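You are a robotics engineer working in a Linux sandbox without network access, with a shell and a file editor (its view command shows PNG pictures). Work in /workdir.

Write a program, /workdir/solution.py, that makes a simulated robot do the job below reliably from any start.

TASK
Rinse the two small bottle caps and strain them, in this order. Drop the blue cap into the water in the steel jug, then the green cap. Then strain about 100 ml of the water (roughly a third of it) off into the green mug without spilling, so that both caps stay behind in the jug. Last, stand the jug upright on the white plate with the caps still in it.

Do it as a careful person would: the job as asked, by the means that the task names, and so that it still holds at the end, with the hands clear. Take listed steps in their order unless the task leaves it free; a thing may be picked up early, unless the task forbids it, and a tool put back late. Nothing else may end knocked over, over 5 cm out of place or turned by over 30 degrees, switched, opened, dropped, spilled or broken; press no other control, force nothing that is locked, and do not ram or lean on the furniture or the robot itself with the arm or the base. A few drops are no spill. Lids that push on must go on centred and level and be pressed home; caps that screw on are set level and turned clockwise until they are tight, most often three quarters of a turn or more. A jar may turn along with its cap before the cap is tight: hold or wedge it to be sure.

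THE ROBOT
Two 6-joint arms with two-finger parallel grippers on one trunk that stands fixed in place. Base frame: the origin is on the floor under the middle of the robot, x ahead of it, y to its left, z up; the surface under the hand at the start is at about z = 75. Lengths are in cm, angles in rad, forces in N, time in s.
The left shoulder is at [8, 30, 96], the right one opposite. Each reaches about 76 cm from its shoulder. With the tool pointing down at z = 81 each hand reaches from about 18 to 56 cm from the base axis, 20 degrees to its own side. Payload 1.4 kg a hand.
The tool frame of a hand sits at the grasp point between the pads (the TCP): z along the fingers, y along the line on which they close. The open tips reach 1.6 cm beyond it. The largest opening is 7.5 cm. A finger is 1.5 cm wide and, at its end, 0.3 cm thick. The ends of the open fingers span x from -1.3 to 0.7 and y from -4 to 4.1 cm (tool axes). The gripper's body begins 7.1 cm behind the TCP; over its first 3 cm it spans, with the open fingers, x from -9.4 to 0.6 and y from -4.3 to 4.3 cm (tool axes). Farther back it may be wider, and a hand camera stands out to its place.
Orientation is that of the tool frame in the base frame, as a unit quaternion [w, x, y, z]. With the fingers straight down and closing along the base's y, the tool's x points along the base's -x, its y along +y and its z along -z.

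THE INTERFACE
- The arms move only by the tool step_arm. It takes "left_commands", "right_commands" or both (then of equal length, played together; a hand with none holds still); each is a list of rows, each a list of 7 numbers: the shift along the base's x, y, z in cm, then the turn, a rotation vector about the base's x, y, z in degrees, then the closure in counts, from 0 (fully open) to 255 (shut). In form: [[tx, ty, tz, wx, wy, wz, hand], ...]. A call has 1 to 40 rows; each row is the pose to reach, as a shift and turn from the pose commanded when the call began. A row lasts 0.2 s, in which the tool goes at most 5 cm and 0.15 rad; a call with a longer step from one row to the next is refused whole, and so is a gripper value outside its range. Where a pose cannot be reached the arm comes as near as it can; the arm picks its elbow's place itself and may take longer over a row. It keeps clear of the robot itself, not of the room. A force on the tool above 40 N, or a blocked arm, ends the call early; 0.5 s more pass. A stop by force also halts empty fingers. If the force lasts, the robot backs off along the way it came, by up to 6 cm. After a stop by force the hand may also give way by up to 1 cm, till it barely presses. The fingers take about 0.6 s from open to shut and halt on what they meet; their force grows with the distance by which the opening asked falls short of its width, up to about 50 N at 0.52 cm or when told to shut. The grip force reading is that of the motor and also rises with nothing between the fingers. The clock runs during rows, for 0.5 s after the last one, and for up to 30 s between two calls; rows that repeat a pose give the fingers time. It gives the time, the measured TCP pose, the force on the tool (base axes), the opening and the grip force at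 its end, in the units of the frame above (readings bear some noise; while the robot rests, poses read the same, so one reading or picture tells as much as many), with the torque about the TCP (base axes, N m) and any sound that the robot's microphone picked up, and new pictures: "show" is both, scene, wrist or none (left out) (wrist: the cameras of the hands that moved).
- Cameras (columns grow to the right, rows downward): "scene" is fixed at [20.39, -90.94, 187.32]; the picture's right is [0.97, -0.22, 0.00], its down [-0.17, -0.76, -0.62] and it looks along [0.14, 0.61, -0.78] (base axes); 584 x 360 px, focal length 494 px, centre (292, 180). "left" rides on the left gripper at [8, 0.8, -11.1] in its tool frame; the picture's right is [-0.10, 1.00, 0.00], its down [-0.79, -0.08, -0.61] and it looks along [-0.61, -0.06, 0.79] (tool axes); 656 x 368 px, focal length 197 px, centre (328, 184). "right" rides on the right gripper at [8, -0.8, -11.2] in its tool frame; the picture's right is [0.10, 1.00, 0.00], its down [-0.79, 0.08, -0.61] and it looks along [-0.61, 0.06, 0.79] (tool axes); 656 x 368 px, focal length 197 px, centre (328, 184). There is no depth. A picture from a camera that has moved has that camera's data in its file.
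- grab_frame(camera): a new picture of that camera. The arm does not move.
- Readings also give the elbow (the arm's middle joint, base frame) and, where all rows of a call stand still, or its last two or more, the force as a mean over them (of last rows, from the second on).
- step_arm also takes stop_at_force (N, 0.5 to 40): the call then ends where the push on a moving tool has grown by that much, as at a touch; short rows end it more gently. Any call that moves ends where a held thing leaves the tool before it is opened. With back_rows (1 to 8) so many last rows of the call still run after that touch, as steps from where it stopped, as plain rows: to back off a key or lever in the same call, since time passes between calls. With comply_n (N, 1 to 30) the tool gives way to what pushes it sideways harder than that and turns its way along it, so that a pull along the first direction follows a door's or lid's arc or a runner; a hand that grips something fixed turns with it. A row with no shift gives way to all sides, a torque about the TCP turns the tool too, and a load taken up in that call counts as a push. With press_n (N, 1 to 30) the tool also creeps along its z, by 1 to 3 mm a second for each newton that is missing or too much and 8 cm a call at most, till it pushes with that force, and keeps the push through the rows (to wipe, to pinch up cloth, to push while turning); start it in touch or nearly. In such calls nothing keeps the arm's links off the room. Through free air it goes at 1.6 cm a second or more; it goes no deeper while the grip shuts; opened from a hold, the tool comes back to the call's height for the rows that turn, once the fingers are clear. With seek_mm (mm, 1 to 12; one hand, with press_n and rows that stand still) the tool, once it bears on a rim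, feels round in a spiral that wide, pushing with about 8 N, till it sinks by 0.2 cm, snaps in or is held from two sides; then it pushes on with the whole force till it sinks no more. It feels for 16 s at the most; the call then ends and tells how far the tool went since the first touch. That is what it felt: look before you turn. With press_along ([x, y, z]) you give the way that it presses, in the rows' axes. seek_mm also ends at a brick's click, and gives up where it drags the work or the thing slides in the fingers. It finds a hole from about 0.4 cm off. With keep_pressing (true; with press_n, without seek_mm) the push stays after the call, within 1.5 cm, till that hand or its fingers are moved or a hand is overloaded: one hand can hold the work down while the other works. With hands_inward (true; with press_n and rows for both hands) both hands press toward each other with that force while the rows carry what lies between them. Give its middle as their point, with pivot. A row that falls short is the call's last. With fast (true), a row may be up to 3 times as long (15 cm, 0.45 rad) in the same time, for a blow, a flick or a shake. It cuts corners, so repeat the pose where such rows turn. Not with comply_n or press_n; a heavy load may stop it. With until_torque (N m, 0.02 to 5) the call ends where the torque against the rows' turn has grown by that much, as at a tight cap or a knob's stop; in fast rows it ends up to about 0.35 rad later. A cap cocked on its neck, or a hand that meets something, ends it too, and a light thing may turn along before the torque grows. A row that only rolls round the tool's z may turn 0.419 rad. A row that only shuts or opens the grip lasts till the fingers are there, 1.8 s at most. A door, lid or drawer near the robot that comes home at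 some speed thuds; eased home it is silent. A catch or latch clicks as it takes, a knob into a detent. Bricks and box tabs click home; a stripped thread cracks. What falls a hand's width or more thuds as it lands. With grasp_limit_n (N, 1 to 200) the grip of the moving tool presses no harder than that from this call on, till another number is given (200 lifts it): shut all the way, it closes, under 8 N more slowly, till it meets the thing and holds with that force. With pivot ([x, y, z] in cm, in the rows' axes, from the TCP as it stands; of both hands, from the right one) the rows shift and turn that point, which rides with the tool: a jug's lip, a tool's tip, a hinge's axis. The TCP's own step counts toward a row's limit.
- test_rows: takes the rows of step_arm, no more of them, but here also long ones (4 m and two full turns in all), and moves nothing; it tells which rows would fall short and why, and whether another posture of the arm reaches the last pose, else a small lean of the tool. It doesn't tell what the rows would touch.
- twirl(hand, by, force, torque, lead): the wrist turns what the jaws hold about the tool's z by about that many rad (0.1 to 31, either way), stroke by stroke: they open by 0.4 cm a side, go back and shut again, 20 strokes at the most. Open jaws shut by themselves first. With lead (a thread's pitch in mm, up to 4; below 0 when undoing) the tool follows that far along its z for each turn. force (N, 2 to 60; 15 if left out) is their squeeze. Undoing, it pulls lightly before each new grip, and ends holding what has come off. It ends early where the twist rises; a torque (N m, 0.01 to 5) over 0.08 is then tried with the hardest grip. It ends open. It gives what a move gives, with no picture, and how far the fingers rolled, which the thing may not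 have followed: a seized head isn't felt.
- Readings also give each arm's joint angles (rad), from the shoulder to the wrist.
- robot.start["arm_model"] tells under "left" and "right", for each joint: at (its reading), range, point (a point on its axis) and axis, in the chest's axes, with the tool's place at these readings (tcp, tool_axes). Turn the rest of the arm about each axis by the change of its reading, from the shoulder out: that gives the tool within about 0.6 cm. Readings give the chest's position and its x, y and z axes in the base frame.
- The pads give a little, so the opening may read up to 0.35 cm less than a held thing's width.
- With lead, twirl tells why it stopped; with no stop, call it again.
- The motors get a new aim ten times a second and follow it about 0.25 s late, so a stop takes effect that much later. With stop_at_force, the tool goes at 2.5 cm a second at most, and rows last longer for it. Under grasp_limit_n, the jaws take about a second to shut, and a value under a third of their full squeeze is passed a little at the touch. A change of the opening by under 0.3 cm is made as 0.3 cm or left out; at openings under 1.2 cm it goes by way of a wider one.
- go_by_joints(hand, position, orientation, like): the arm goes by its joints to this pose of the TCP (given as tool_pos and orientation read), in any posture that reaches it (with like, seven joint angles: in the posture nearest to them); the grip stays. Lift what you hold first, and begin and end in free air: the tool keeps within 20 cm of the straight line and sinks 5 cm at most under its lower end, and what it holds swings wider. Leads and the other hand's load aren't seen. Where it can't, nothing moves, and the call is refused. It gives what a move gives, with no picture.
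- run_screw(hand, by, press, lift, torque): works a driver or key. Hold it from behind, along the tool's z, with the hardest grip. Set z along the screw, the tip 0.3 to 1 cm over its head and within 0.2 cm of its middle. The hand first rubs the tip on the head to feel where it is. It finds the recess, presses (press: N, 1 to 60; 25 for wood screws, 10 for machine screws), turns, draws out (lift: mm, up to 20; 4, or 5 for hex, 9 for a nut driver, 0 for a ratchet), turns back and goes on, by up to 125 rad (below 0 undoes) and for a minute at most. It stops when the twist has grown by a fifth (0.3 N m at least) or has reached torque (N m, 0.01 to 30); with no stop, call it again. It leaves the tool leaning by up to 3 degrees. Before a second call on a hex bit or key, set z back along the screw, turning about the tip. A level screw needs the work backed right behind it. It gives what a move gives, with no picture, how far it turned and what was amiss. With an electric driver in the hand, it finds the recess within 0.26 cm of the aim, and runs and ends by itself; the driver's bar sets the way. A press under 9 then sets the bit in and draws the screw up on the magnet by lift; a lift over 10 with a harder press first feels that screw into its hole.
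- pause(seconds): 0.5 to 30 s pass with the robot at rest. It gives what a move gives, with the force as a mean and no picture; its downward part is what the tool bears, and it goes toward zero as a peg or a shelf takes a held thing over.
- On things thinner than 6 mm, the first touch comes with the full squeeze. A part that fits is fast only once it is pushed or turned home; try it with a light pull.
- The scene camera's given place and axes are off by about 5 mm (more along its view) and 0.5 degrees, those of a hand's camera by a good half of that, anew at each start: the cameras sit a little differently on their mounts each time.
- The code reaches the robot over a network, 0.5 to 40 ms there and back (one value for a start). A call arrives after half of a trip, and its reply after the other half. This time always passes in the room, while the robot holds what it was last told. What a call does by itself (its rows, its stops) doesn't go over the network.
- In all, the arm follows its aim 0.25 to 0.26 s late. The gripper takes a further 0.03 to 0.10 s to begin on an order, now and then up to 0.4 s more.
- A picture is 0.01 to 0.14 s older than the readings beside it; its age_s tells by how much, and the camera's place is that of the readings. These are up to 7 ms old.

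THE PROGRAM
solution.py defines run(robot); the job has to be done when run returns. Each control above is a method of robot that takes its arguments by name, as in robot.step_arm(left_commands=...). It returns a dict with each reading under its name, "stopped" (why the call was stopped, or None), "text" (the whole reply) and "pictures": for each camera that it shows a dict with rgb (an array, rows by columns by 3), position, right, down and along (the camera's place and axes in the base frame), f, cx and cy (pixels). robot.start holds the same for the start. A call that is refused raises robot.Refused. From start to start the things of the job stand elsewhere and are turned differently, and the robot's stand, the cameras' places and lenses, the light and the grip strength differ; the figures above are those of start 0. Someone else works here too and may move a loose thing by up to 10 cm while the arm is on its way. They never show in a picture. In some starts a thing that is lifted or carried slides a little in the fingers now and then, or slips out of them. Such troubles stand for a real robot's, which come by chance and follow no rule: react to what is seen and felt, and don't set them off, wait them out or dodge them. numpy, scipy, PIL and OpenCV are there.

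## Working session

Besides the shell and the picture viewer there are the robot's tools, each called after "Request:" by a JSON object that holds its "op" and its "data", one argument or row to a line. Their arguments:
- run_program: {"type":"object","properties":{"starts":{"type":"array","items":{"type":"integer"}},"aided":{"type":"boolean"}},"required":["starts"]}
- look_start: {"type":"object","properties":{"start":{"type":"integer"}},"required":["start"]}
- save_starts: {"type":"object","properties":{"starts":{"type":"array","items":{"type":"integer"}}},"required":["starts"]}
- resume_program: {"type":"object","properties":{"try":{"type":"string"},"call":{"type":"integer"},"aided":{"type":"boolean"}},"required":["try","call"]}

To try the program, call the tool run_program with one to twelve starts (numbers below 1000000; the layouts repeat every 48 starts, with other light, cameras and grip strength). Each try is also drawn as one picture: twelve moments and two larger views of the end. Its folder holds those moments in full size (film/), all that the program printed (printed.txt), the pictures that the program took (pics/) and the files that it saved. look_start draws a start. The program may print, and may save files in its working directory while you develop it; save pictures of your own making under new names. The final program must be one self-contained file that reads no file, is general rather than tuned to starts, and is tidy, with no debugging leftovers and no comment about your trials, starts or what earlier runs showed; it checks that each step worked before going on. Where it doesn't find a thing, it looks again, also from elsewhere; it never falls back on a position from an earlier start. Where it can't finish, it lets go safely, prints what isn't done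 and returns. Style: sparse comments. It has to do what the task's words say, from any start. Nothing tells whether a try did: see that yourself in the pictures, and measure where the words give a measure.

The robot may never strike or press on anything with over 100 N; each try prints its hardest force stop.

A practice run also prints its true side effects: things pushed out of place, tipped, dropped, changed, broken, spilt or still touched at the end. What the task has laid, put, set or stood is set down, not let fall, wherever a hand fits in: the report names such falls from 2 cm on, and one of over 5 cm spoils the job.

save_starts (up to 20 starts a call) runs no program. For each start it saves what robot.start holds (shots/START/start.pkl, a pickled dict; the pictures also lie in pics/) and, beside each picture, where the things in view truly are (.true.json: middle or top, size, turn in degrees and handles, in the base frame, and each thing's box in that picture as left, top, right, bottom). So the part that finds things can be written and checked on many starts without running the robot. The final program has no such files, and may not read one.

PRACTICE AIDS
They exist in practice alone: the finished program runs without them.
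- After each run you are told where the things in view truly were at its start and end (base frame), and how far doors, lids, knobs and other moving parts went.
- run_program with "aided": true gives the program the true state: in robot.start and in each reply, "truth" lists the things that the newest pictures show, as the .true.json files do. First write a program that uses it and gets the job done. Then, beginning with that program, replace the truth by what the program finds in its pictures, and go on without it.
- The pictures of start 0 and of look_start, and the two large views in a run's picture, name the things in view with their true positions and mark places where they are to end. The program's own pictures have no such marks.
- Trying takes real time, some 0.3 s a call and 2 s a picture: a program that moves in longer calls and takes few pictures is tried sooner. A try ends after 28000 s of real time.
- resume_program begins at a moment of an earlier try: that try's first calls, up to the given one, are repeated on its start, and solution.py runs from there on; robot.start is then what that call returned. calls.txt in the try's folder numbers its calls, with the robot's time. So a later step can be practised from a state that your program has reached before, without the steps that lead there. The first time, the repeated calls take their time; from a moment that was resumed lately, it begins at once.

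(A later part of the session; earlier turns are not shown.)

```bash
cd /workdir; cat dev/p0_geom.py dev/p1_cal.py
```

```text
import copy
from collections import namedtuple

import cv2
import numpy as np
from numpy.lib.stride_tricks import sliding_window_view
from scipy.optimize import least_squares
from scipy.spatial.transform import Rotation

TABLE = 75.0
UP = np.array([0.0, 0.0, 1.0])
rad = np.radians


# ---------------------------------------------------------------- geometry

def rot(vec):
    return cv2.Rodrigues(np.asarray(vec, float))[0]


def rotvec(R):
    return Rotation.from_matrix(R).as_rotvec()


def unit(v):
    v = np.asarray(v, float)
    return v / np.linalg.norm(v)


def frame(R, p):
    T = np.eye(4)
    T[:3, :3], T[:3, 3] = R, p
    return T


def inverse(T):
    return frame(T[:3, :3].T, -T[:3, :3].T @ T[:3, 3])


def apply(T, points):
    return np.asarray(points, float) @ T[:3, :3].T + T[:3, 3]


def shifted(T, by):
    return frame(T[:3, :3], T[:3, 3] + by)


def turned(T, vec, pivot):
    R = rot(vec)
    return frame(R @ T[:3, :3], pivot + R @ (T[:3, 3] - pivot))


def gap(A, B):
    """Distance and angle between two poses."""
    return np.linalg.norm(A[:3, 3] - B[:3, 3]), np.linalg.norm(rotvec(A[:3, :3] @ B[:3, :3].T))


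def between(A, B, step, turn):
    """Poses along the straight way from A to B, without A."""
    v, d = rotvec(B[:3, :3] @ A[:3, :3].T), B[:3, 3] - A[:3, 3]
    n = int(max(np.linalg.norm(d) / step, np.linalg.norm(v) / turn)) + 1
    return [frame(rot(v * s) @ A[:3, :3], A[:3, 3] + d * s) for s in np.arange(1, n + 1) / n]


def wrap(a):
    return (a + np.pi) % (2 * np.pi) - np.pi


def heading(a):
    return np.array([np.cos(a), np.sin(a), 0.0])


def bearing(v):
    return np.arctan2(v[1], v[0])


def standing(xy, yaw=0.0, lift=0.0):
    return frame(rot(UP * yaw), [xy[0], xy[1], TABLE + lift])


def tool_pose(pos, azimuth, lean):
    """Fingers leaning from straight down toward the azimuth, with the camera trailing."""
    z = heading(azimuth) * np.sin(lean) - UP * np.cos(lean)
    y = heading(azimuth + np.pi / 2)
    return frame(np.column_stack([np.cross(y, z), y, z]), pos)


def tips_at(pos, azimuth, lean):
    T = tool_pose(pos, azimuth, lean)
    return shifted(T, -1.6 * T[:3, 2])


def ring(radius, z, n=48):
    a = np.arange(n) * 2 * np.pi / n
    return np.column_stack([radius * np.cos(a), radius * np.sin(a), np.full(n, z)])


def blur(a, sigma):
    return cv2.GaussianBlur(a, (0, 0), sigma)


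class Kinematics:
    """Six joints: a yaw, three parallel pitches, a wrist yaw and a roll."""
    JOINTS = [0, 1, 3, 4, 5, 6]

    def __init__(self, model, chest):
        J = self.JOINTS
        self.at = np.array(model["at"])[J]
        self.range = np.array(model["range"])[J]
        self.point = P = np.array(model["point"])[J] + chest
        self.axis = A = np.array([unit(model["axis"][j]) for j in J])
        axes = Rotation.from_matrix(np.array(model["tool_axes"]).T).as_matrix()
        self.home = frame(axes, np.array(model["tcp"]) + chest)
        self.base = P[0] * [1, 1, 0]
        out = np.cross(A[1], UP)
        self.yaw0 = bearing(out)
        wrist = P[5] + A[5] * ((P[4] - P[5]) @ A[5])
        flat = [np.array([(p - self.base) @ out, p[2]]) for p in (P[1], P[2], P[3], wrist)]
        links = np.diff(flat, axis=0)
        self.shoulder = flat[0]
        self.length = np.linalg.norm(links, axis=1)
        self.slope0 = np.arctan2(links[:, 1], links[:, 0])
        self.wrist = apply(inverse(self.home), wrist)
        self.swing0 = np.arcsin(axes[:, 2] @ A[1])
        self.swing_sign = np.sign(np.cross(A[4], axes[:, 2]) @ A[1])
        self.roll_sign = np.sign(A[5] @ axes[:, 2])

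    def chain(self, q):
        T, out = np.eye(4), []
        for p, a, d in zip(self.point, self.axis, q - self.at):
            R = rot(a * d)
            T = T @ frame(R, p - R @ p)
            out.append(T)
        return out

    def fk(self, q):
        return self.chain(q)[-1] @ self.home

    def ik(self, T):
        """Elbow-up joint angles for a tool pose, or None beyond the reach."""
        z = T[:3, 2]
        w = apply(T, self.wrist) - self.base
        yaw = bearing(w)
        c, s = np.cos(yaw), np.sin(yaw)
        swing = np.arcsin(np.clip(z[1] * c - z[0] * s, -1, 1))
        pitch = wrap(np.arctan2(z[2], z[0] * c + z[1] * s) + np.pi / 2) - np.pi / 2
        a, b, hand = self.length
        d = np.array([np.hypot(w[0], w[1]) - hand * np.cos(pitch), w[2] - hand * np.sin(pitch)]) - self.shoulder
        cos_bend = (d @ d - a * a - b * b) / (2 * a * b)
        if abs(cos_bend) > 1:
            return None
        bend = np.arccos(cos_bend)
        upper = bearing(d) + np.arctan2(b * np.sin(bend), a + b * cos_bend)
        drop = self.slope0 - [upper, upper - bend, pitch]
        q = self.at + [wrap(yaw - self.yaw0) * self.axis[0, 2], drop[0], drop[1] - drop[0], drop[2] - drop[1],
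                       (swing - self.swing0) * self.swing_sign, 0]
        M = self.fk(q)[:3, :3].T @ T[:3, :3]
        q[5] = wrap(q[5] + self.roll_sign * np.arctan2(M[1, 0], M[0, 0]))
        return q

    def margin(self, q):
        """Room to the nearest joint stop; a straight elbow counts as one."""
        bend = self.slope0[0] - self.slope0[1] + q[2] - self.at[2]
        return min((q - self.range[:, 0]).min(), (self.range[:, 1] - q).min(), 0.5 * (bend - 0.1))

    def places(self, q):
        """Joint points, joint axes and the tool pose."""
        chain = self.chain(q)
        return (np.array([apply(T, p) for T, p in zip(chain, self.point)]),
                np.array([T[:3, :3] @ a for T, a in zip(chain, self.axis)]), chain[-1] @ self.home)

    def torques(self, q, load=0.0, load_at=(0, 0, 0)):
        """Rough gravity torques (N m), with a load (kg) at a place in the tool frame."""
        P, A, T = self.places(q)
        masses = [(1.2, (P[1] + P[2]) / 2, 2), (1.0, (P[2] + P[3]) / 2, 3), (0.4, P[3], 3), (0.4, P[4], 4),
                  (0.7, apply(T, [-4, 0, -10]), 6), (load, apply(T, load_at), 6)]
        out = np.zeros(6)
        for kg, c, n in masses:
            r = c - P[:n]
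            out[:n] += 0.098 * kg * (r[:, 0] * A[:n, 1] - r[:, 1] * A[:n, 0])
        return out


# ---------------------------------------------------------------- cameras and self-calibration

class View:
    """A picture with the pose of its camera."""

    def __init__(self, picture):
        axes = np.array([picture["right"], picture["down"], picture["along"]]).T
        self.pose = frame(Rotation.from_matrix(axes).as_matrix(), picture["position"])
        self.rgb = np.asarray(picture["rgb"], np.float32)
        self.f, self.centre = picture["f"], np.array([picture["cx"], picture["cy"]]) - 0.5
        self.free = np.ones(self.rgb.shape[:2], np.uint8)
        self.cache = {}

    @property
    def eye(self):
        return self.pose[:3, 3]

    def pixels(self, points):
        q = (np.asarray(points) - self.eye) @ self.pose[:3, :3]
        return np.where(q[..., 2:] > 0.5, q[..., :2] / np.maximum(q[..., 2:], 0.5) * self.f + self.centre, -1e4)

    def rays(self, pixels):
        """Directions in the camera's own axes."""
        u = (np.asarray(pixels) - self.centre) / self.f
        return np.concatenate([u, np.ones(u.shape[:-1] + (1,))], axis=-1)

    def on_plane(self, pixels, z):
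        return hit_plane(self.pose, self.rays(pixels), z)

    def sample(self, image, points):
        """The image's values at a 2-d array of world points; 0 outside the picture."""
        u = self.pixels(points).astype(np.float32)
        return cv2.remap(image, u[..., 0], u[..., 1], cv2.INTER_LINEAR)

    def feature(self, name):
        """Brightness or a hue against the table's colour; NaN where the picture is masked."""
        if not self.cache:
            table = np.dstack([*np.mgrid[28:80:1.0, -45:45:1.0], np.full((52, 90), TABLE)])
            colours = self.sample(self.rgb, table)[self.sample(self.free.astype(np.float32), table) > 0.99]
            if len(colours) < 50:
                colours = self.rgb.reshape(-1, 3)
            white = np.median(colours[colours[:, 2] >= np.median(colours[:, 2])], axis=0)
            r, g, b = cv2.split(np.log(blur(self.rgb, 0.6) / white + 0.05))
            hues = {"blue": (b - np.maximum(r, g)) / 0.5, "green": (g - np.maximum(r, b)) / 0.3,
                    "pink": np.minimum(r - g, r + 2 * b - 3 * g) / 0.3}
            self.cache = {k: np.clip(1.3 * a - 0.3, 0, 1) for k, a in hues.items()}
            self.cache["light"] = (r + g + b) / 3
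            for a in self.cache.values():
                a[self.free == 0] = a[:2] = a[-2:] = a[:, :2] = a[:, -2:] = np.nan
        return self.cache[name]

    def probe(self, name, points):
        u = self.pixels(points).astype(np.float32)
        return cv2.remap(self.feature(name), u[..., 0], u[..., 1], cv2.INTER_LINEAR, borderMode=cv2.BORDER_REPLICATE)

    def outline(self, points, grow=0):
        """Mask of the convex hull of world points."""
        mask = np.zeros(self.rgb.shape[:2], np.uint8)
        u = self.pixels(points)
        u = u[u[:, 0] > -1e4]
        if len(u) > 2:
            hull = cv2.convexHull(np.round(np.clip(u, -5000, 5000)).astype(np.int32))
            cv2.fillConvexPoly(mask, hull, 1)
            if grow:
                cv2.polylines(mask, [hull], True, 1, 2 * grow)
        return mask

    def hide(self, balls):
        for centre, radius in zip(balls[:, :3], balls[:, 3] + 0.7):
            ray = centre - self.eye
            if np.linalg.norm(ray) > radius and unit(ray) @ self.pose[:3, 2] > 0.3:
                across = unit(np.cross(ray, self.pose[:3, 1]))
                disc = ring(radius, 0, 12) @ [across, np.cross(unit(ray), across), UP]
                self.free &= 1 - self.outline(centre + disc)

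    def without(self, things):
        """A copy in which these things are masked."""
        view = copy.copy(self)
        view.free, view.cache = self.free.copy(), {}
        for name, T in things.items():
            for x, radius, height in COLUMNS[name]:
                column = np.vstack([ring(radius, 0, 16), ring(radius, height, 16)]) + [x, 0, 0]
                view.free &= 1 - self.outline(apply(T, column), 2)
        return view


def hit_plane(pose, rays, z):
    d = rays @ pose[:3, :3].T
    return pose[:3, 3] + d * ((z - pose[2, 3]) / np.minimum(d[..., 2:], -1e-3))


def nudged(pose, x, pivot):
    return shifted(turned(pose, x[3:], pivot), x[:3])


class TableMap:
    """The grain of the table top as the scene camera sees it. Hand pictures are located on it."""
    STEP, ORIGIN, SIZE = 0.2, np.array([8.0, -75.0]), (460, 750)

    def __init__(self, scene):
        i, j = np.indices(self.SIZE)
        self.points = np.dstack([self.ORIGIN[0] + self.STEP * i, self.ORIGIN[1] + self.STEP * j,
                                 np.full(self.SIZE, TABLE)])
        self.grain, self.known = self.texture(scene, scene.pose, 9.0)

    def texture(self, view, pose, reach):
        """Fine detail of the picture laid out on the table, without dark things and hard edges."""
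        height = pose[2, 3] - TABLE
        points = apply(view.pose @ inverse(pose), self.points)
        light = np.log(view.rgb @ np.float32([0.25, 0.3, 0.45]) + 4)
        light = view.sample(blur(light, max(0.3, 0.35 * view.f * self.STEP / height)), points)
        ok = view.sample(view.free.astype(np.float32), points) > 0.99
        ok &= np.linalg.norm(self.points[..., :2] - pose[:2, 3], axis=2) < reach * height
        if ok.any():
            ok &= light > np.percentile(light[ok], 70) - 0.7
        edge = np.hypot(*np.gradient(blur(light, 1.2))) > 0.035
        w = (cv2.dilate((edge | ~ok).astype(np.uint8), np.ones((5, 5))) == 0).astype(np.float32)

        def mean(a, sigma):
            return blur(a * w, sigma) / (blur(w, sigma) + 1e-4)

        detail = mean(light, 1.2) - mean(light, 5)
        return np.clip(detail / (np.sqrt(mean(detail ** 2, 15)) + 1e-3), -2.5, 2.5) * w, w

    def patches(self, view, pose, reach, half, span, stride):
        """Centres of textured patches and their correlation with the map over all shifts up to span."""
        grain, w = self.texture(view, pose, reach)
        size, pad = 2 * half + 1, half + span
        usable = (cv2.blur(w, (size, size)) > 0.45) & (cv2.blur(self.known, (size, size)) > 0.3)
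        centres, scores = [], []
        for i, j in np.argwhere(usable[pad:-pad:stride, pad:-pad:stride]) * stride + pad:
            own = np.s_[i - half:i + half + 1, j - half:j + half + 1]
            around = self.grain[i - pad:i + pad + 1, j - pad:j + pad + 1]
            scores.append(cv2.matchTemplate(around, grain[own], cv2.TM_CCORR) / size ** 2)
            centres.append(self.points[own][w[own] > 0].mean(axis=0))
        return np.array(centres), np.array(scores)

    def search(self, view, pivot, spread):
        """Coarse camera pose: the one for which most patches agree with the map."""
        pose, span = view.pose, 35
        centres, scores = self.patches(view, pose, 2.0, 20, span, 20)
        if len(centres) < 4:
            return pose
        scores = np.array([np.maximum(blur(s, 1.5), 0) ** 2 for s in scores])

        def merit(X):
            R = Rotation.from_rotvec(X[:, 3:]).as_matrix()
            eye = (pivot + R @ (pose[:3, 3] - pivot) + X[:, :3])[:, None]
            d = (centres - pose[:3, 3]) @ R.transpose(0, 2, 1)
            hits = eye + d * (TABLE - eye[..., 2:]) / np.minimum(d[..., 2:], -1e-3)
            k = np.clip(np.round((hits - centres) / self.STEP) + span, 0, 2 * span).astype(int)
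            return scores[np.arange(len(centres)), k[..., 0], k[..., 1]].sum(axis=1)

        dice = np.random.default_rng(0)
        X = dice.normal(size=(20000, 6)) * spread
        for scale in (0.3, 0.2, 0.1, 0.05):
            X = X[np.argsort(-merit(X))[:100]]
            X = np.vstack([X, np.repeat(X, 30, axis=0) + dice.normal(size=(3000, 6)) * spread * scale])
        return nudged(pose, X[np.argmax(merit(X))], pivot)

    def locate(self, view, pivot, doubt):
        """Corrects view.pose; doubt is its error (cm, rad). Gives matched rays and table points, or None."""
        spread = np.repeat(doubt, 3)
        pose = self.search(view, pivot, spread)
        x = np.r_[apply(pose @ inverse(view.pose), pivot) - pivot, rotvec(pose[:3, :3] @ view.pose[:3, :3].T)]
        for span in (8, 4):
            centres, scores = self.patches(view, pose, 2.5, 15, span, 12)
            found = [(c, peak(s)) for c, s in zip(centres, scores)]
            found = [(c, p) for c, p in found if p is not None and p[2] > 0.15]
            if len(found) < 12:
                return None
            seen, peaks = (np.array(a) for a in zip(*found))
            rays = (seen - pose[:3, 3]) @ pose[:3, :3]
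            seen[:, :2] += (peaks[:, :2] - span) * self.STEP

            def misses(x):
                return (hit_plane(nudged(view.pose, x, pivot), rays, TABLE) - seen)[:, :2] * peaks[:, 2:] / 0.04

            for scale in (span / 2, 1.0):
                x = least_squares(lambda x: np.r_[misses(x).ravel(), x / spread], x, loss="cauchy", f_scale=scale,
                                  x_scale=spread).x
            pose = nudged(view.pose, x, pivot)
        good = np.linalg.norm(misses(x), axis=1) / peaks[:, 2] * 0.04 < 0.2
        if good.sum() < max(12, 0.2 * len(centres)):
            return None
        view.pose = pose
        return rays[good], seen[good]


def peak(score):
    """Sub-pixel row, column and height of an inner maximum."""
    i, j = np.unravel_index(np.argmax(score), score.shape)
    if not (0 < i < score.shape[0] - 1 and 0 < j < score.shape[1] - 1):
        return None
    return (i + vertex(*score[i - 1:i + 2, j]), j + vertex(*score[i, j - 1:j + 2]), score[i, j])


def vertex(a, b, c):
    return (c - a) / (2 * (2 * b - a - c) + 1e-9)


class Calibration:
    """Errors of the arms and of the cameras' mounts, fitted to hand pictures located on the table."""
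    FLEX = np.array([0.0, 0.001, 0.001, 0.009, 0.009, 0.0])
    PLAY = np.array([-0.0025, -0.001, 0.0, 0.0, -0.0004, -0.0004])
    SLOP = np.array([0.0, 0.0, 0.0, 0.003, 0.0035, 0.0])
    # Per arm: joint offsets, camera shift and turn, shift and tilt of the arm's foot.
    ARM_SPREAD = [0.02] * 3 + [0.04] * 3 + [0.3] * 3 + [0.004] * 3 + [0.25] * 3 + [0.015] * 2
    # The scene camera's shift and turn, further flex, and the two arms.
    SPREAD = np.array([0.6] * 3 + [0.009] * 3 + [0.0007, 0.001, 0.004] + 2 * ARM_SPREAD)
    UNMODELLED = np.array([0.08] * 3 + [0.0025] * 3)

    def __init__(self, kinematics):
        self.kinematics = kinematics
        self.x = np.zeros(len(self.SPREAD))
        self.shots = []
        self.scene = self.scene_given = self.map = None

    def begin(self, scene):
        self.scene, self.scene_given, self.map = scene, scene.pose, TableMap(scene)

    def own(self, name, x=None):
        x = self.x if x is None else x
        return x[9:26] if name == "left" else x[26:43]

    def bias(self, name, torques, ways, x=None):
        """True joint angles less those read; ways tells in which sense each joint last turned."""
        x = self.x if x is None else x
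        flex = self.FLEX + np.r_[0, x[6:9], x[8], 0]
        return self.own(name, x)[:6] + flex * torques + self.SLOP * np.tanh(torques / 0.1) + self.PLAY * ways

    def mount(self, name, given, x=None):
        m = self.own(name, x)[6:12]
        return given @ frame(rot(m[3:]), m[:3])

    def foot(self, name, x=None):
        return nudged(np.eye(4), np.r_[self.own(name, x)[12:], 0], self.kinematics[name].point[0])

    def count(self, name):
        return sum(shot[0] == name for shot in self.shots)

    def doubt(self, name):
        n = self.count(name)
        return (1.2, 0.06) if n == 0 else (0.8, 0.03) if n < 5 else (0.4, 0.015)

    def add(self, name, state, given_mount, pose, rays, points):
        keep = np.linspace(0, len(rays) - 1, min(len(rays), 50)).astype(int)
        rays, points = rays[keep], points[keep]
        tcp = (pose @ inverse(given_mount))[:3, 3]
        sway = np.array([(hit_plane(nudged(pose, d, tcp), rays, TABLE) - hit_plane(pose, rays, TABLE))[:, :2].ravel()
                         for d in np.diag(self.UNMODELLED)])
        weight = np.linalg.inv(np.linalg.cholesky(sway.T @ sway + 0.15 ** 2 * np.eye(sway.shape[1])))
        self.shots.append((name, state, given_mount, rays, apply(inverse(self.scene.pose), points), weight))

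    def misses(self, x):
        scene = nudged(self.scene_given, x[:6], self.scene_given[:3, 3])
        out = [x / self.SPREAD]
        for name, (q, torques, ways), given, rays, scene_rays, weight in self.shots:
            tool = self.foot(name, x) @ self.kinematics[name].fk(q + self.bias(name, torques, ways, x))
            miss = hit_plane(tool @ self.mount(name, given, x), rays, TABLE) - hit_plane(scene, scene_rays, TABLE)
            out.append(weight @ miss[:, :2].ravel())
        return np.concatenate(out)

    def fit(self):
        steps = 3 if len(self.shots) < 12 else 2
        self.x = least_squares(self.misses, self.x, x_scale=self.SPREAD, max_nfev=steps + 1, loss="soft_l1",
                               f_scale=2).x
        self.scene.pose = nudged(self.scene_given, self.x[:6], self.scene_given[:3, 3])
        self.map = TableMap(self.scene)
```

```bash
cd /workdir; cat dev/p2_plan.py dev/p3_see.py
```

```text
# ---------------------------------------------------------------- shapes and free paths

CAP_SIZE = {"blue": (1.6, 1.3), "green": (1.35, 1.1)}
MUG_RADIUS, MUG_HEIGHT, MUG_BORE, MUG_FLOOR = 3.9, 9.5, 3.55, 0.85
PLATE_RADIUS, PLATE_HEIGHT, PLATE_FLOOR = 9.9, 2.0, 0.6
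JUG_HEIGHT, JUG_MOUTH, JUG_FOOT, JUG_SPOUT = 11.0, 3.45, 4.3, 4.4
JUG_WALL, JUG_FLOOR, JUG_KG = 0.1, 0.3, 0.18
# The jug's and the mug's own x points to the handle.
STRAP_WIDTH, EAR_WIDTH = 1.5, 1.4
JUG_LIP = np.array([-JUG_SPOUT, 0, JUG_HEIGHT])
JUG_STRAP = np.array([[3.6, 0, 9.1], [4.5, 0, 9.55], [5.5, 0, 9.7], [6.5, 0, 9.5], [7.3, 0, 8.9], [7.85, 0, 8.0],
                      [8.0, 0, 7.2], [7.8, 0, 6.1], [7.2, 0, 5.0], [6.3, 0, 4.0], [5.3, 0, 3.35], [4.3, 0, 3.05]])
MUG_EAR = np.array([[4.3, 0, 7.9], [5.5, 0, 8.1], [6.7, 0, 7.3], [7.2, 0, 5.9], [6.9, 0, 4.4], [5.9, 0, 3.2],
                    [4.5, 0, 2.5]])
# Upright cylinders that enclose each thing: offset along its x, radius, height.
COLUMNS = {"jug": [(0, JUG_FOOT, 6), (0, 3.8, JUG_HEIGHT), (-3.4, 1.1, JUG_HEIGHT), (5, 1.1, 9.8), (7, 1.1, 9.6)],
           "mug": [(0, MUG_RADIUS, MUG_HEIGHT), (5, 1.2, 8.7), (6.7, 1.1, 8.3)],
           "plate": [(0, PLATE_RADIUS, PLATE_HEIGHT)],
           "blue": [(0, *CAP_SIZE["blue"])], "green": [(0, *CAP_SIZE["green"])]}


def jug_radius(h):
    return np.maximum(JUG_FOOT - 0.09 * h, JUG_MOUTH)


JUG_SKIN = np.vstack([ring(jug_radius(h), h, 16) for h in (0, 2, 4, 6, 7.5, 9, JUG_HEIGHT)] + [JUG_LIP, JUG_STRAP])


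def jug_rim(n):
    """Points on the rim and their outward directions."""
    a = (np.arange(n) + 0.5) * 2 * np.pi / n - np.pi
    a = a - 0.3 * np.sin(a)
    r = JUG_MOUTH - 0.06 + (JUG_SPOUT - JUG_MOUTH - 0.04) * np.exp(-(a / 0.38) ** 2)
    points = np.column_stack([-r * np.cos(a), r * np.sin(a), np.full(n, JUG_HEIGHT - 0.1)])
    out = np.cross(UP, np.roll(points, -1, axis=0) - np.roll(points, 1, axis=0))
    return points, out / np.linalg.norm(out, axis=1, keepdims=True)


def water_kept(J):
    """Millilitres that the jug can hold in this pose. Its narrow spout lets little out before the round rim would."""
    up = J[2, :3]
    level = (ring(JUG_MOUTH + 0.1, JUG_HEIGHT - 0.1, 180) @ up).min()
    z = np.arange(JUG_FLOOR + 0.025, JUG_HEIGHT, 0.05)
    r = jug_radius(z) - JUG_WALL
    s = np.clip((level - up[2] * z) / (np.hypot(up[0], up[1]) + 1e-4) / r, -1, 1)
    return 0.05 * np.sum(r * r * (np.arccos(-s) + s * np.sqrt(1 - s * s)))


def drooped(angle):
    """The motion of a jug that slides by turning about the pads on its handle, spout downward."""
    return turned(np.eye(4), [0, -angle, 0], np.array([7.4, 0, 8.0]))


def hand_balls(width):
    """Balls (x, y, z, radius) that fill the hand and its camera, in the tool frame."""
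    balls = [(x, s * (width / 2 + y), z, r) for s in (-1, 1)
             for x, y, z, r in ((0, 0.1, 0.9, 0.7), (-0.6, 0.2, -0.6, 1.1), (-1.2, 0.5, -2.6, 1.7), (-2.2, 0.9, -5.2, 2.6))]
    balls += [(x, y, -9, 2.3) for x in (-7.4, -4.4, -1.4) for y in (-3, 0, 3)]
    return np.array(balls + [(-4.4, 0, -12.5, 3.6), (3, 0, -12.3, 1.5), (8, 0, -11.3, 2.4)])


def hand_hulls(width):
    """Convex point sets that cover the hand in its own camera's picture."""
    finger = np.array([[0.75, 0, 1.6], [-0.7, 0, 1.6], [-4.7, 0, -4.3], [-6, 0, -7], [0.75, 0, -7], [0.75, 0.3, 1.6],
                       [0.75, 2.9, -5.0], [0.75, 2.6, -7], [-4.4, 3.6, -4.6], [-5.5, 3.2, -7]]) + [0, width / 2, 0]
    body = np.array([[x, y, z] for x in (-9.4, 0.6) for y in (-4.5, 4.5) for z in (-6.6, -12)])
    return finger, finger * [1, -1, 1], body


def arm_balls(kin, q, width):
    """Balls for a whole arm, in the base frame."""
    P, _, T = kin.places(q)
    hand = hand_balls(width)
    wrist = apply(T, kin.wrist)
    links = np.vstack([np.linspace(P[1], P[2], 5)[2:], np.linspace(P[2], P[3], 6)[1:], wrist,
                       wrist + 4.5 * unit(P[4] - wrist)])
    return np.vstack([np.column_stack([apply(T, hand[:, :3]), hand[:, 3]]),
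                      np.column_stack([links, np.full(len(links), 4.2)])])


class Obstacles:
    """Things on the table, the robot's own stand and the other arm."""

    def __init__(self, things, balls):
        self.columns = np.array([[*apply(T, [x, 0, 0])[:2], r, T[2, 3] + h]
                                 for name, T in things.items() for x, r, h in COLUMNS[name]] + [[0, 0, 6, 200]])
        self.balls = balls

    def room(self, balls):
        """Least distance of balls from anything but the table top."""
        P, r, C = balls[:, :3], balls[:, 3], self.columns
        side = np.linalg.norm(P[:, None, :2] - C[:, :2], axis=2) - C[:, 2]
        over = P[:, 2:] - C[:, 3]
        things = np.hypot(np.maximum(side, 0), np.maximum(over, 0)) + np.minimum(np.maximum(side, over), 0)
        stand = np.maximum.reduce([P[:, 0] - 15, abs(P[:, 1]) - 45, P[:, 2] - 92])
        return min((np.minimum(things.min(axis=1), stand) - r).min(), self.from_arm(balls).min() - 1.5)

    def from_arm(self, balls):
        return np.linalg.norm(balls[:, None, :3] - self.balls[:, :3], axis=2) - self.balls[:, 3] - balls[:, 3:]


def headroom(balls):
    return (balls[:, 2] - balls[:, 3]).min() - TABLE


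def route(start, goal, weights, slack, detour, tries=300):
    """Corners of a short path along which slack stays above zero, or no worse than at the nearer end."""
    ends = min(slack(start), 0), min(slack(goal), 0)

    def length(a, b):
        return np.linalg.norm((a - b) * weights)

    def free(a, b):
        steps = np.linspace(a, b, int(length(a, b) / 1.5) + 2)[1:-1]
        for x in steps[np.argsort(np.arange(len(steps)) % 4, kind="stable")]:
            allowed = min(0, ends[0] + 0.15 * length(x, start), ends[1] + 0.15 * length(x, goal))
            if slack(x) < allowed - 0.2:
                return False
        return True

    if free(start, goal):
        return [start, goal]
    dice = np.random.default_rng(0)
    vias = sorted((detour(dice) for _ in range(tries)), key=lambda v: length(start, v) + length(v, goal))
    first, last = [], []
    for via in vias:
        if slack(via) > 0:
            a, b = free(start, via), free(via, goal)
            if a and b:
                return [start, via, goal]
            first += [via] * a
            last += [via] * b
    for a in first[:8]:
        for b in last[:8]:
            if free(a, b):
                return [start, a, b, goal]
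    return None


# ---------------------------------------------------------------- finding things

# An edge is (feature, full contrast, weight, points, outward directions), in the thing's own frame and as seen from
# the given eyes. The feature is higher inside it. With a negative contrast it is higher outside or on the edge itself;
# with a tuple, on either side.

def arc(eyes, radius, z, near, n):
    """The part of a circle that faces the eye, or the rest of it."""
    half = np.arccos(np.minimum(radius / (np.hypot(eyes[:, :1], eyes[:, 1:2]) + 1e-6), 0.9))
    a = np.arctan2(eyes[:, 1:2], eyes[:, :1])
    a = a + half * np.linspace(-0.9, 0.9, n) if near else a + np.pi + (np.pi - half) * np.linspace(-0.9, 0.9, n)
    out = np.dstack([np.cos(a), np.sin(a), np.zeros_like(a)])
    return out * radius + UP * z, out


def flanks(eyes, radii, heights):
    half = np.arccos(np.minimum(radii / (np.hypot(eyes[:, :1], eyes[:, 1:2]) + 1e-6), 1))
    a = np.arctan2(eyes[:, 1:2], eyes[:, :1]) + np.hstack([half, -half])
    out = np.dstack([np.cos(a), np.sin(a), np.zeros_like(a)])
    return out * np.tile(radii, 2)[:, None] + UP * np.tile(heights, 2)[:, None], out


def both_sides(points, width):
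    sides = np.repeat([[0, 1, 0], [0, -1, 0]], len(points), axis=0)
    return np.vstack([points, points]) + sides * width / 2, sides


def cap_edges(name, eyes):
    radius, height = CAP_SIZE[name]
    return [(name, 1, 1, *arc(eyes, radius, 0, True, 8)), (name, 1, 1, *arc(eyes, radius, height, False, 8))]


def mug_edges(name, eyes):
    heights = np.linspace(1.5, MUG_HEIGHT - 1, 6)
    return [("green", 1, 1, *flanks(eyes, np.full(6, MUG_RADIUS), heights)),
            ("green", 1, 0.5, *arc(eyes, MUG_RADIUS - 0.2, 0, True, 8)),
            ("green", -1, 1, *arc(eyes, MUG_RADIUS - 0.1, MUG_HEIGHT, True, 12)),
            ("green", 1, 0.4, *both_sides(MUG_EAR[1:6], EAR_WIDTH))]


def plate_edges(name, eyes):
    return [("pink", 1, 1, ring(1.9, PLATE_FLOOR, 12), ring(1, 0, 12)),
            ("light", (0.25,), 1, ring(PLATE_RADIUS, PLATE_HEIGHT, 36), ring(1, 0, 36))]


def jug_edges(name, eyes):
    return [("light", -0.7, 1, *jug_rim(40)), ("light", (0.5,), 0.25, *both_sides(JUG_STRAP[1:8], STRAP_WIDTH))]


EDGES = {"blue": cap_edges, "green": cap_edges, "mug": mug_edges, "plate": plate_edges, "jug": jug_edges}


def agreement(view, name, poses, reach):
    """How well each pose explains a picture, and the share of its edges that is in sight."""
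    R, p = poses[:, :3, :3].transpose(0, 2, 1), poses[:, None, :3, 3]
    eyes = ((view.eye - p) @ poses[:, :3, :3])[:, 0]
    reach = np.maximum(reach, 1.1 * np.linalg.norm(eyes, axis=1) / view.f)[:, None, None]
    score = seen = total = 0
    for feature, contrast, weight, points, out in EDGES[name](name, eyes):
        inner, outer = (view.probe(feature, (points + side * out * reach) @ R + p) for side in (-1, 1))
        if isinstance(contrast, tuple):
            step = abs(inner - outer) / contrast[0]
        elif contrast < 0:
            step = (inner - np.maximum(outer, view.probe(feature, points @ R + p))) / contrast
        else:
            step = (inner - outer) / contrast
        step = np.tanh(1.5 * step)
        score = score + weight * np.nan_to_num(step).mean(axis=1)
        seen = seen + weight * np.isfinite(step).mean(axis=1)
        total += weight
    return score / total, seen / total


def rating(views, name, poses, reach):
    """The mean agreement over the views that show the thing; it falls where less than one does."""
    score, seen = np.sum([agreement(view, name, poses, reach) for view in views], axis=0)
    return score / np.maximum(seen, 0.8)


def upright(X):
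    poses = np.tile(np.eye(4), (len(X), 1, 1))
    poses[:, :3, :3] = Rotation.from_rotvec(X[:, 3:] * UP).as_matrix()
    poses[:, :3, 3] = X[:, :3]
    return poses


def grid(*axes):
    return np.stack(np.meshgrid(*axes, indexing="ij"), axis=-1).reshape(-1, len(axes))


def find(views, name, around=None, span=12.0, yaw=None):
    """The best standing pose of a thing and its rating, anywhere on the table or around a place."""
    step = 0.7 if name in CAP_SIZE else 1.0
    low, high = ((16, -55), (92, 58)) if around is None else (around[:2] - span, around[:2] + span + 0.01)
    X = grid(np.arange(low[0], high[0], step), np.arange(low[1], high[1], step), [TABLE], [yaw or 0.0])
    reach = 0.8 * step
    X = X[np.argsort(-rating(views, name, upright(X), reach))[:40]]
    turn = rad(15) * (name in ("jug", "mug") and yaw is None)
    if turn:
        X = (X[:, None] + grid([0], [0], [0], np.arange(24) * turn)).reshape(-1, 4)
    for keep in (30, 12, 6, 3, 2, 1):
        X = X[np.argsort(-rating(views, name, upright(X), reach))[:keep]]
        step, turn, reach = step * 0.5, turn * 0.55, max(reach * 0.6, 0.2)
        around = np.array([-1, 0, 1])
        X = (X[:, None] + grid(around * step, around * step, [0], around * turn if turn else [0])).reshape(-1, 4)
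    poses = upright(X)
    best = poses[np.argmax(rating(views, name, poses, reach))]
    return best, rating(views, name, best[None], 0.6 if name == "plate" else 0.4)[0]


def find_near(views, name, T):
    """The best pose close to T with the same heading, its rating, and the share of the thing that is hidden."""
    T, score = find(views, name, T[:3, 3], 0.5, bearing(T[:3, 0]))
    return T, score, max(1 - sum(agreement(view, name, T[None], 0.4)[1][0] for view in views) / 0.8, 0)


def jug_droop(view, expected):
    """The droop that explains where the holding hand's camera, placed in the jug's frame, sees the jug's foot."""
    angles = expected + rad(np.arange(-7, 17, 0.2))
    foot = np.array([heading(a) * JUG_FOOT for a in np.linspace(-1, 1, 61)])
    strip = view.sample(np.log(view.rgb + 10), np.array([apply(drooped(a), foot) for a in angles]))
    edge = np.tanh(np.linalg.norm(np.gradient(blur(strip, 1.0), axis=0), axis=2) / 0.1).mean(axis=1)
    k = np.argmax((edge - 0.6 * abs(angles - expected))[:-16])
    if edge[k] < np.median(edge) + 0.12:
        return None
    # The foot is bevelled, and only its outer side looks the same in any light.
    fall = np.maximum(-np.gradient(edge), 0)[k:k + 16] * (edge[k:k + 16] < 0.75 * edge[k])
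    return np.average(angles[k:k + 16], weights=fall ** 2 + 1e-9)


def through_mouth(view, T, radius, height, points):
    """Whether points inside a vessel, given in its frame, can be seen through its mouth."""
    eye = apply(inverse(T), view.eye)
    at_rim = points + (eye - points) * (height - points[..., 2:]) / (eye[2] - points[..., 2:])
    inside = np.hypot(at_rim[..., 0], at_rim[..., 1]) < radius - 0.3
    return inside & (view.sample(view.free, apply(T, points)) > 0)


def fit_bore(view, T):
    """The mug's pose, shifted a little so that the inner edge of its rim matches this one picture."""
    points, out = ring(MUG_BORE, MUG_HEIGHT, 90), ring(1, 0, 90)
    grey = np.where(view.free, blur(view.rgb.mean(axis=2), 0.7), np.float32("nan"))
    for reach in (0.5, 0.3, 0.2):
        offsets = np.arange(-reach, reach + 0.01, 0.02)
        across = apply(T, points[:, None] + out[:, None] * offsets[:, None])
        slope = np.nan_to_num(np.gradient(blur(view.sample(grey, across), 1.0), axis=1))
        seen, weight = offsets[np.argmax(slope, axis=1)], np.clip(20 * slope.max(axis=1), 0, 16)
        x = least_squares(lambda x: np.r_[np.arcsinh((out[:, :2] @ x - seen) * weight), x / 0.4], np.zeros(2)).x
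        T = shifted(T, T[:3, :2] @ x)
    return T


MUG_LEVELS = np.arange(1.0, 5.1, 0.05)


def blue_steps(view, T):
    """For each level, how much bluer the mug's far wall is below it than above; NaN where it is out of sight."""
    T, half = fit_bore(view, T), 14
    heights = MUG_LEVELS[0] + 0.05 * np.arange(-half, len(MUG_LEVELS) + half)
    around = bearing(apply(inverse(T), view.eye)) + np.pi + np.linspace(-1, 1, 41)
    wall = np.array([heading(a) * MUG_BORE for a in around]) + heights[:, None, None] * UP
    r, _, b = cv2.split(view.sample(np.log(view.rgb + 8), apply(T, wall)))
    tint = np.where(through_mouth(view, T, MUG_BORE, MUG_HEIGHT, wall), cv2.blur(b - r, (5, 1)), np.nan)
    kernel = np.clip(np.arange(half, -half - 1, -1) / 5, -1, 1)
    steps = sliding_window_view(tint, len(kernel), axis=0) @ kernel / kernel[:half].sum()
    return np.array([np.nanmedian(row) if np.isfinite(row).sum() >= 10 else np.nan for row in steps])


def mug_water(curves):
    """The millilitres that blue steps from several pictures show, 0 if there is no water line, or None if in doubt."""
    counts = np.isfinite(curves).sum(axis=0)
    steps = np.nansum(curves, axis=0) / np.maximum(counts, 2)
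    k = np.argmax(steps)
    near = abs(MUG_LEVELS - MUG_LEVELS[k]) < 0.9
    if steps[k] < 0.04:
        return 0.0 if counts[8:].min() > 2 else None
    if steps[~near].max() > 0.7 * steps[k] or counts[max(k - 4, 0)] < 2:
        return None
    level = np.average(MUG_LEVELS[near], weights=np.maximum(steps[near] - 0.7 * steps[k], 0))
    return np.pi * MUG_BORE ** 2 * (level - MUG_FLOOR)


def shows_inside(view, J, name):
    """How plainly the jug's floor shows a dark disc with the tint of a cap; from 2 on it is one."""
    points = grid(np.arange(-4, 4, 0.1), np.arange(-4, 4, 0.1), [2.5]).reshape(80, 80, 3)
    seen = through_mouth(view, J, JUG_MOUTH - JUG_WALL, JUG_HEIGHT, points)
    seen &= np.linalg.norm(points[..., :2], axis=2) < 3.9
    colours = view.sample(np.log(blur(view.rgb, 1.0) + 8), apply(J, points)) * seen[..., None]
    radius = np.linalg.norm(points[20:61, 20:61, :2], axis=2) / CAP_SIZE[name][0]
    means, shares = [], []
    for zone in (radius < 0.7, (radius > 1) & (radius < 1.25)):
        kernel = np.float32(zone / zone.sum())
        shares.append(cv2.filter2D(np.float32(seen), -1, kernel, borderType=cv2.BORDER_CONSTANT))
        means.append(cv2.filter2D(colours, -1, kernel, borderType=cv2.BORDER_CONSTANT) / (shares[-1][..., None] + 1e-3))
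    r, g, b = cv2.split(means[0] - means[1])
    tint = b - g if name == "blue" else 2 * g - r - b
    return np.max(np.minimum(tint / 0.015, -g / 0.04) * (shares[0] > 0.7) * (shares[1] > 0.4))
```

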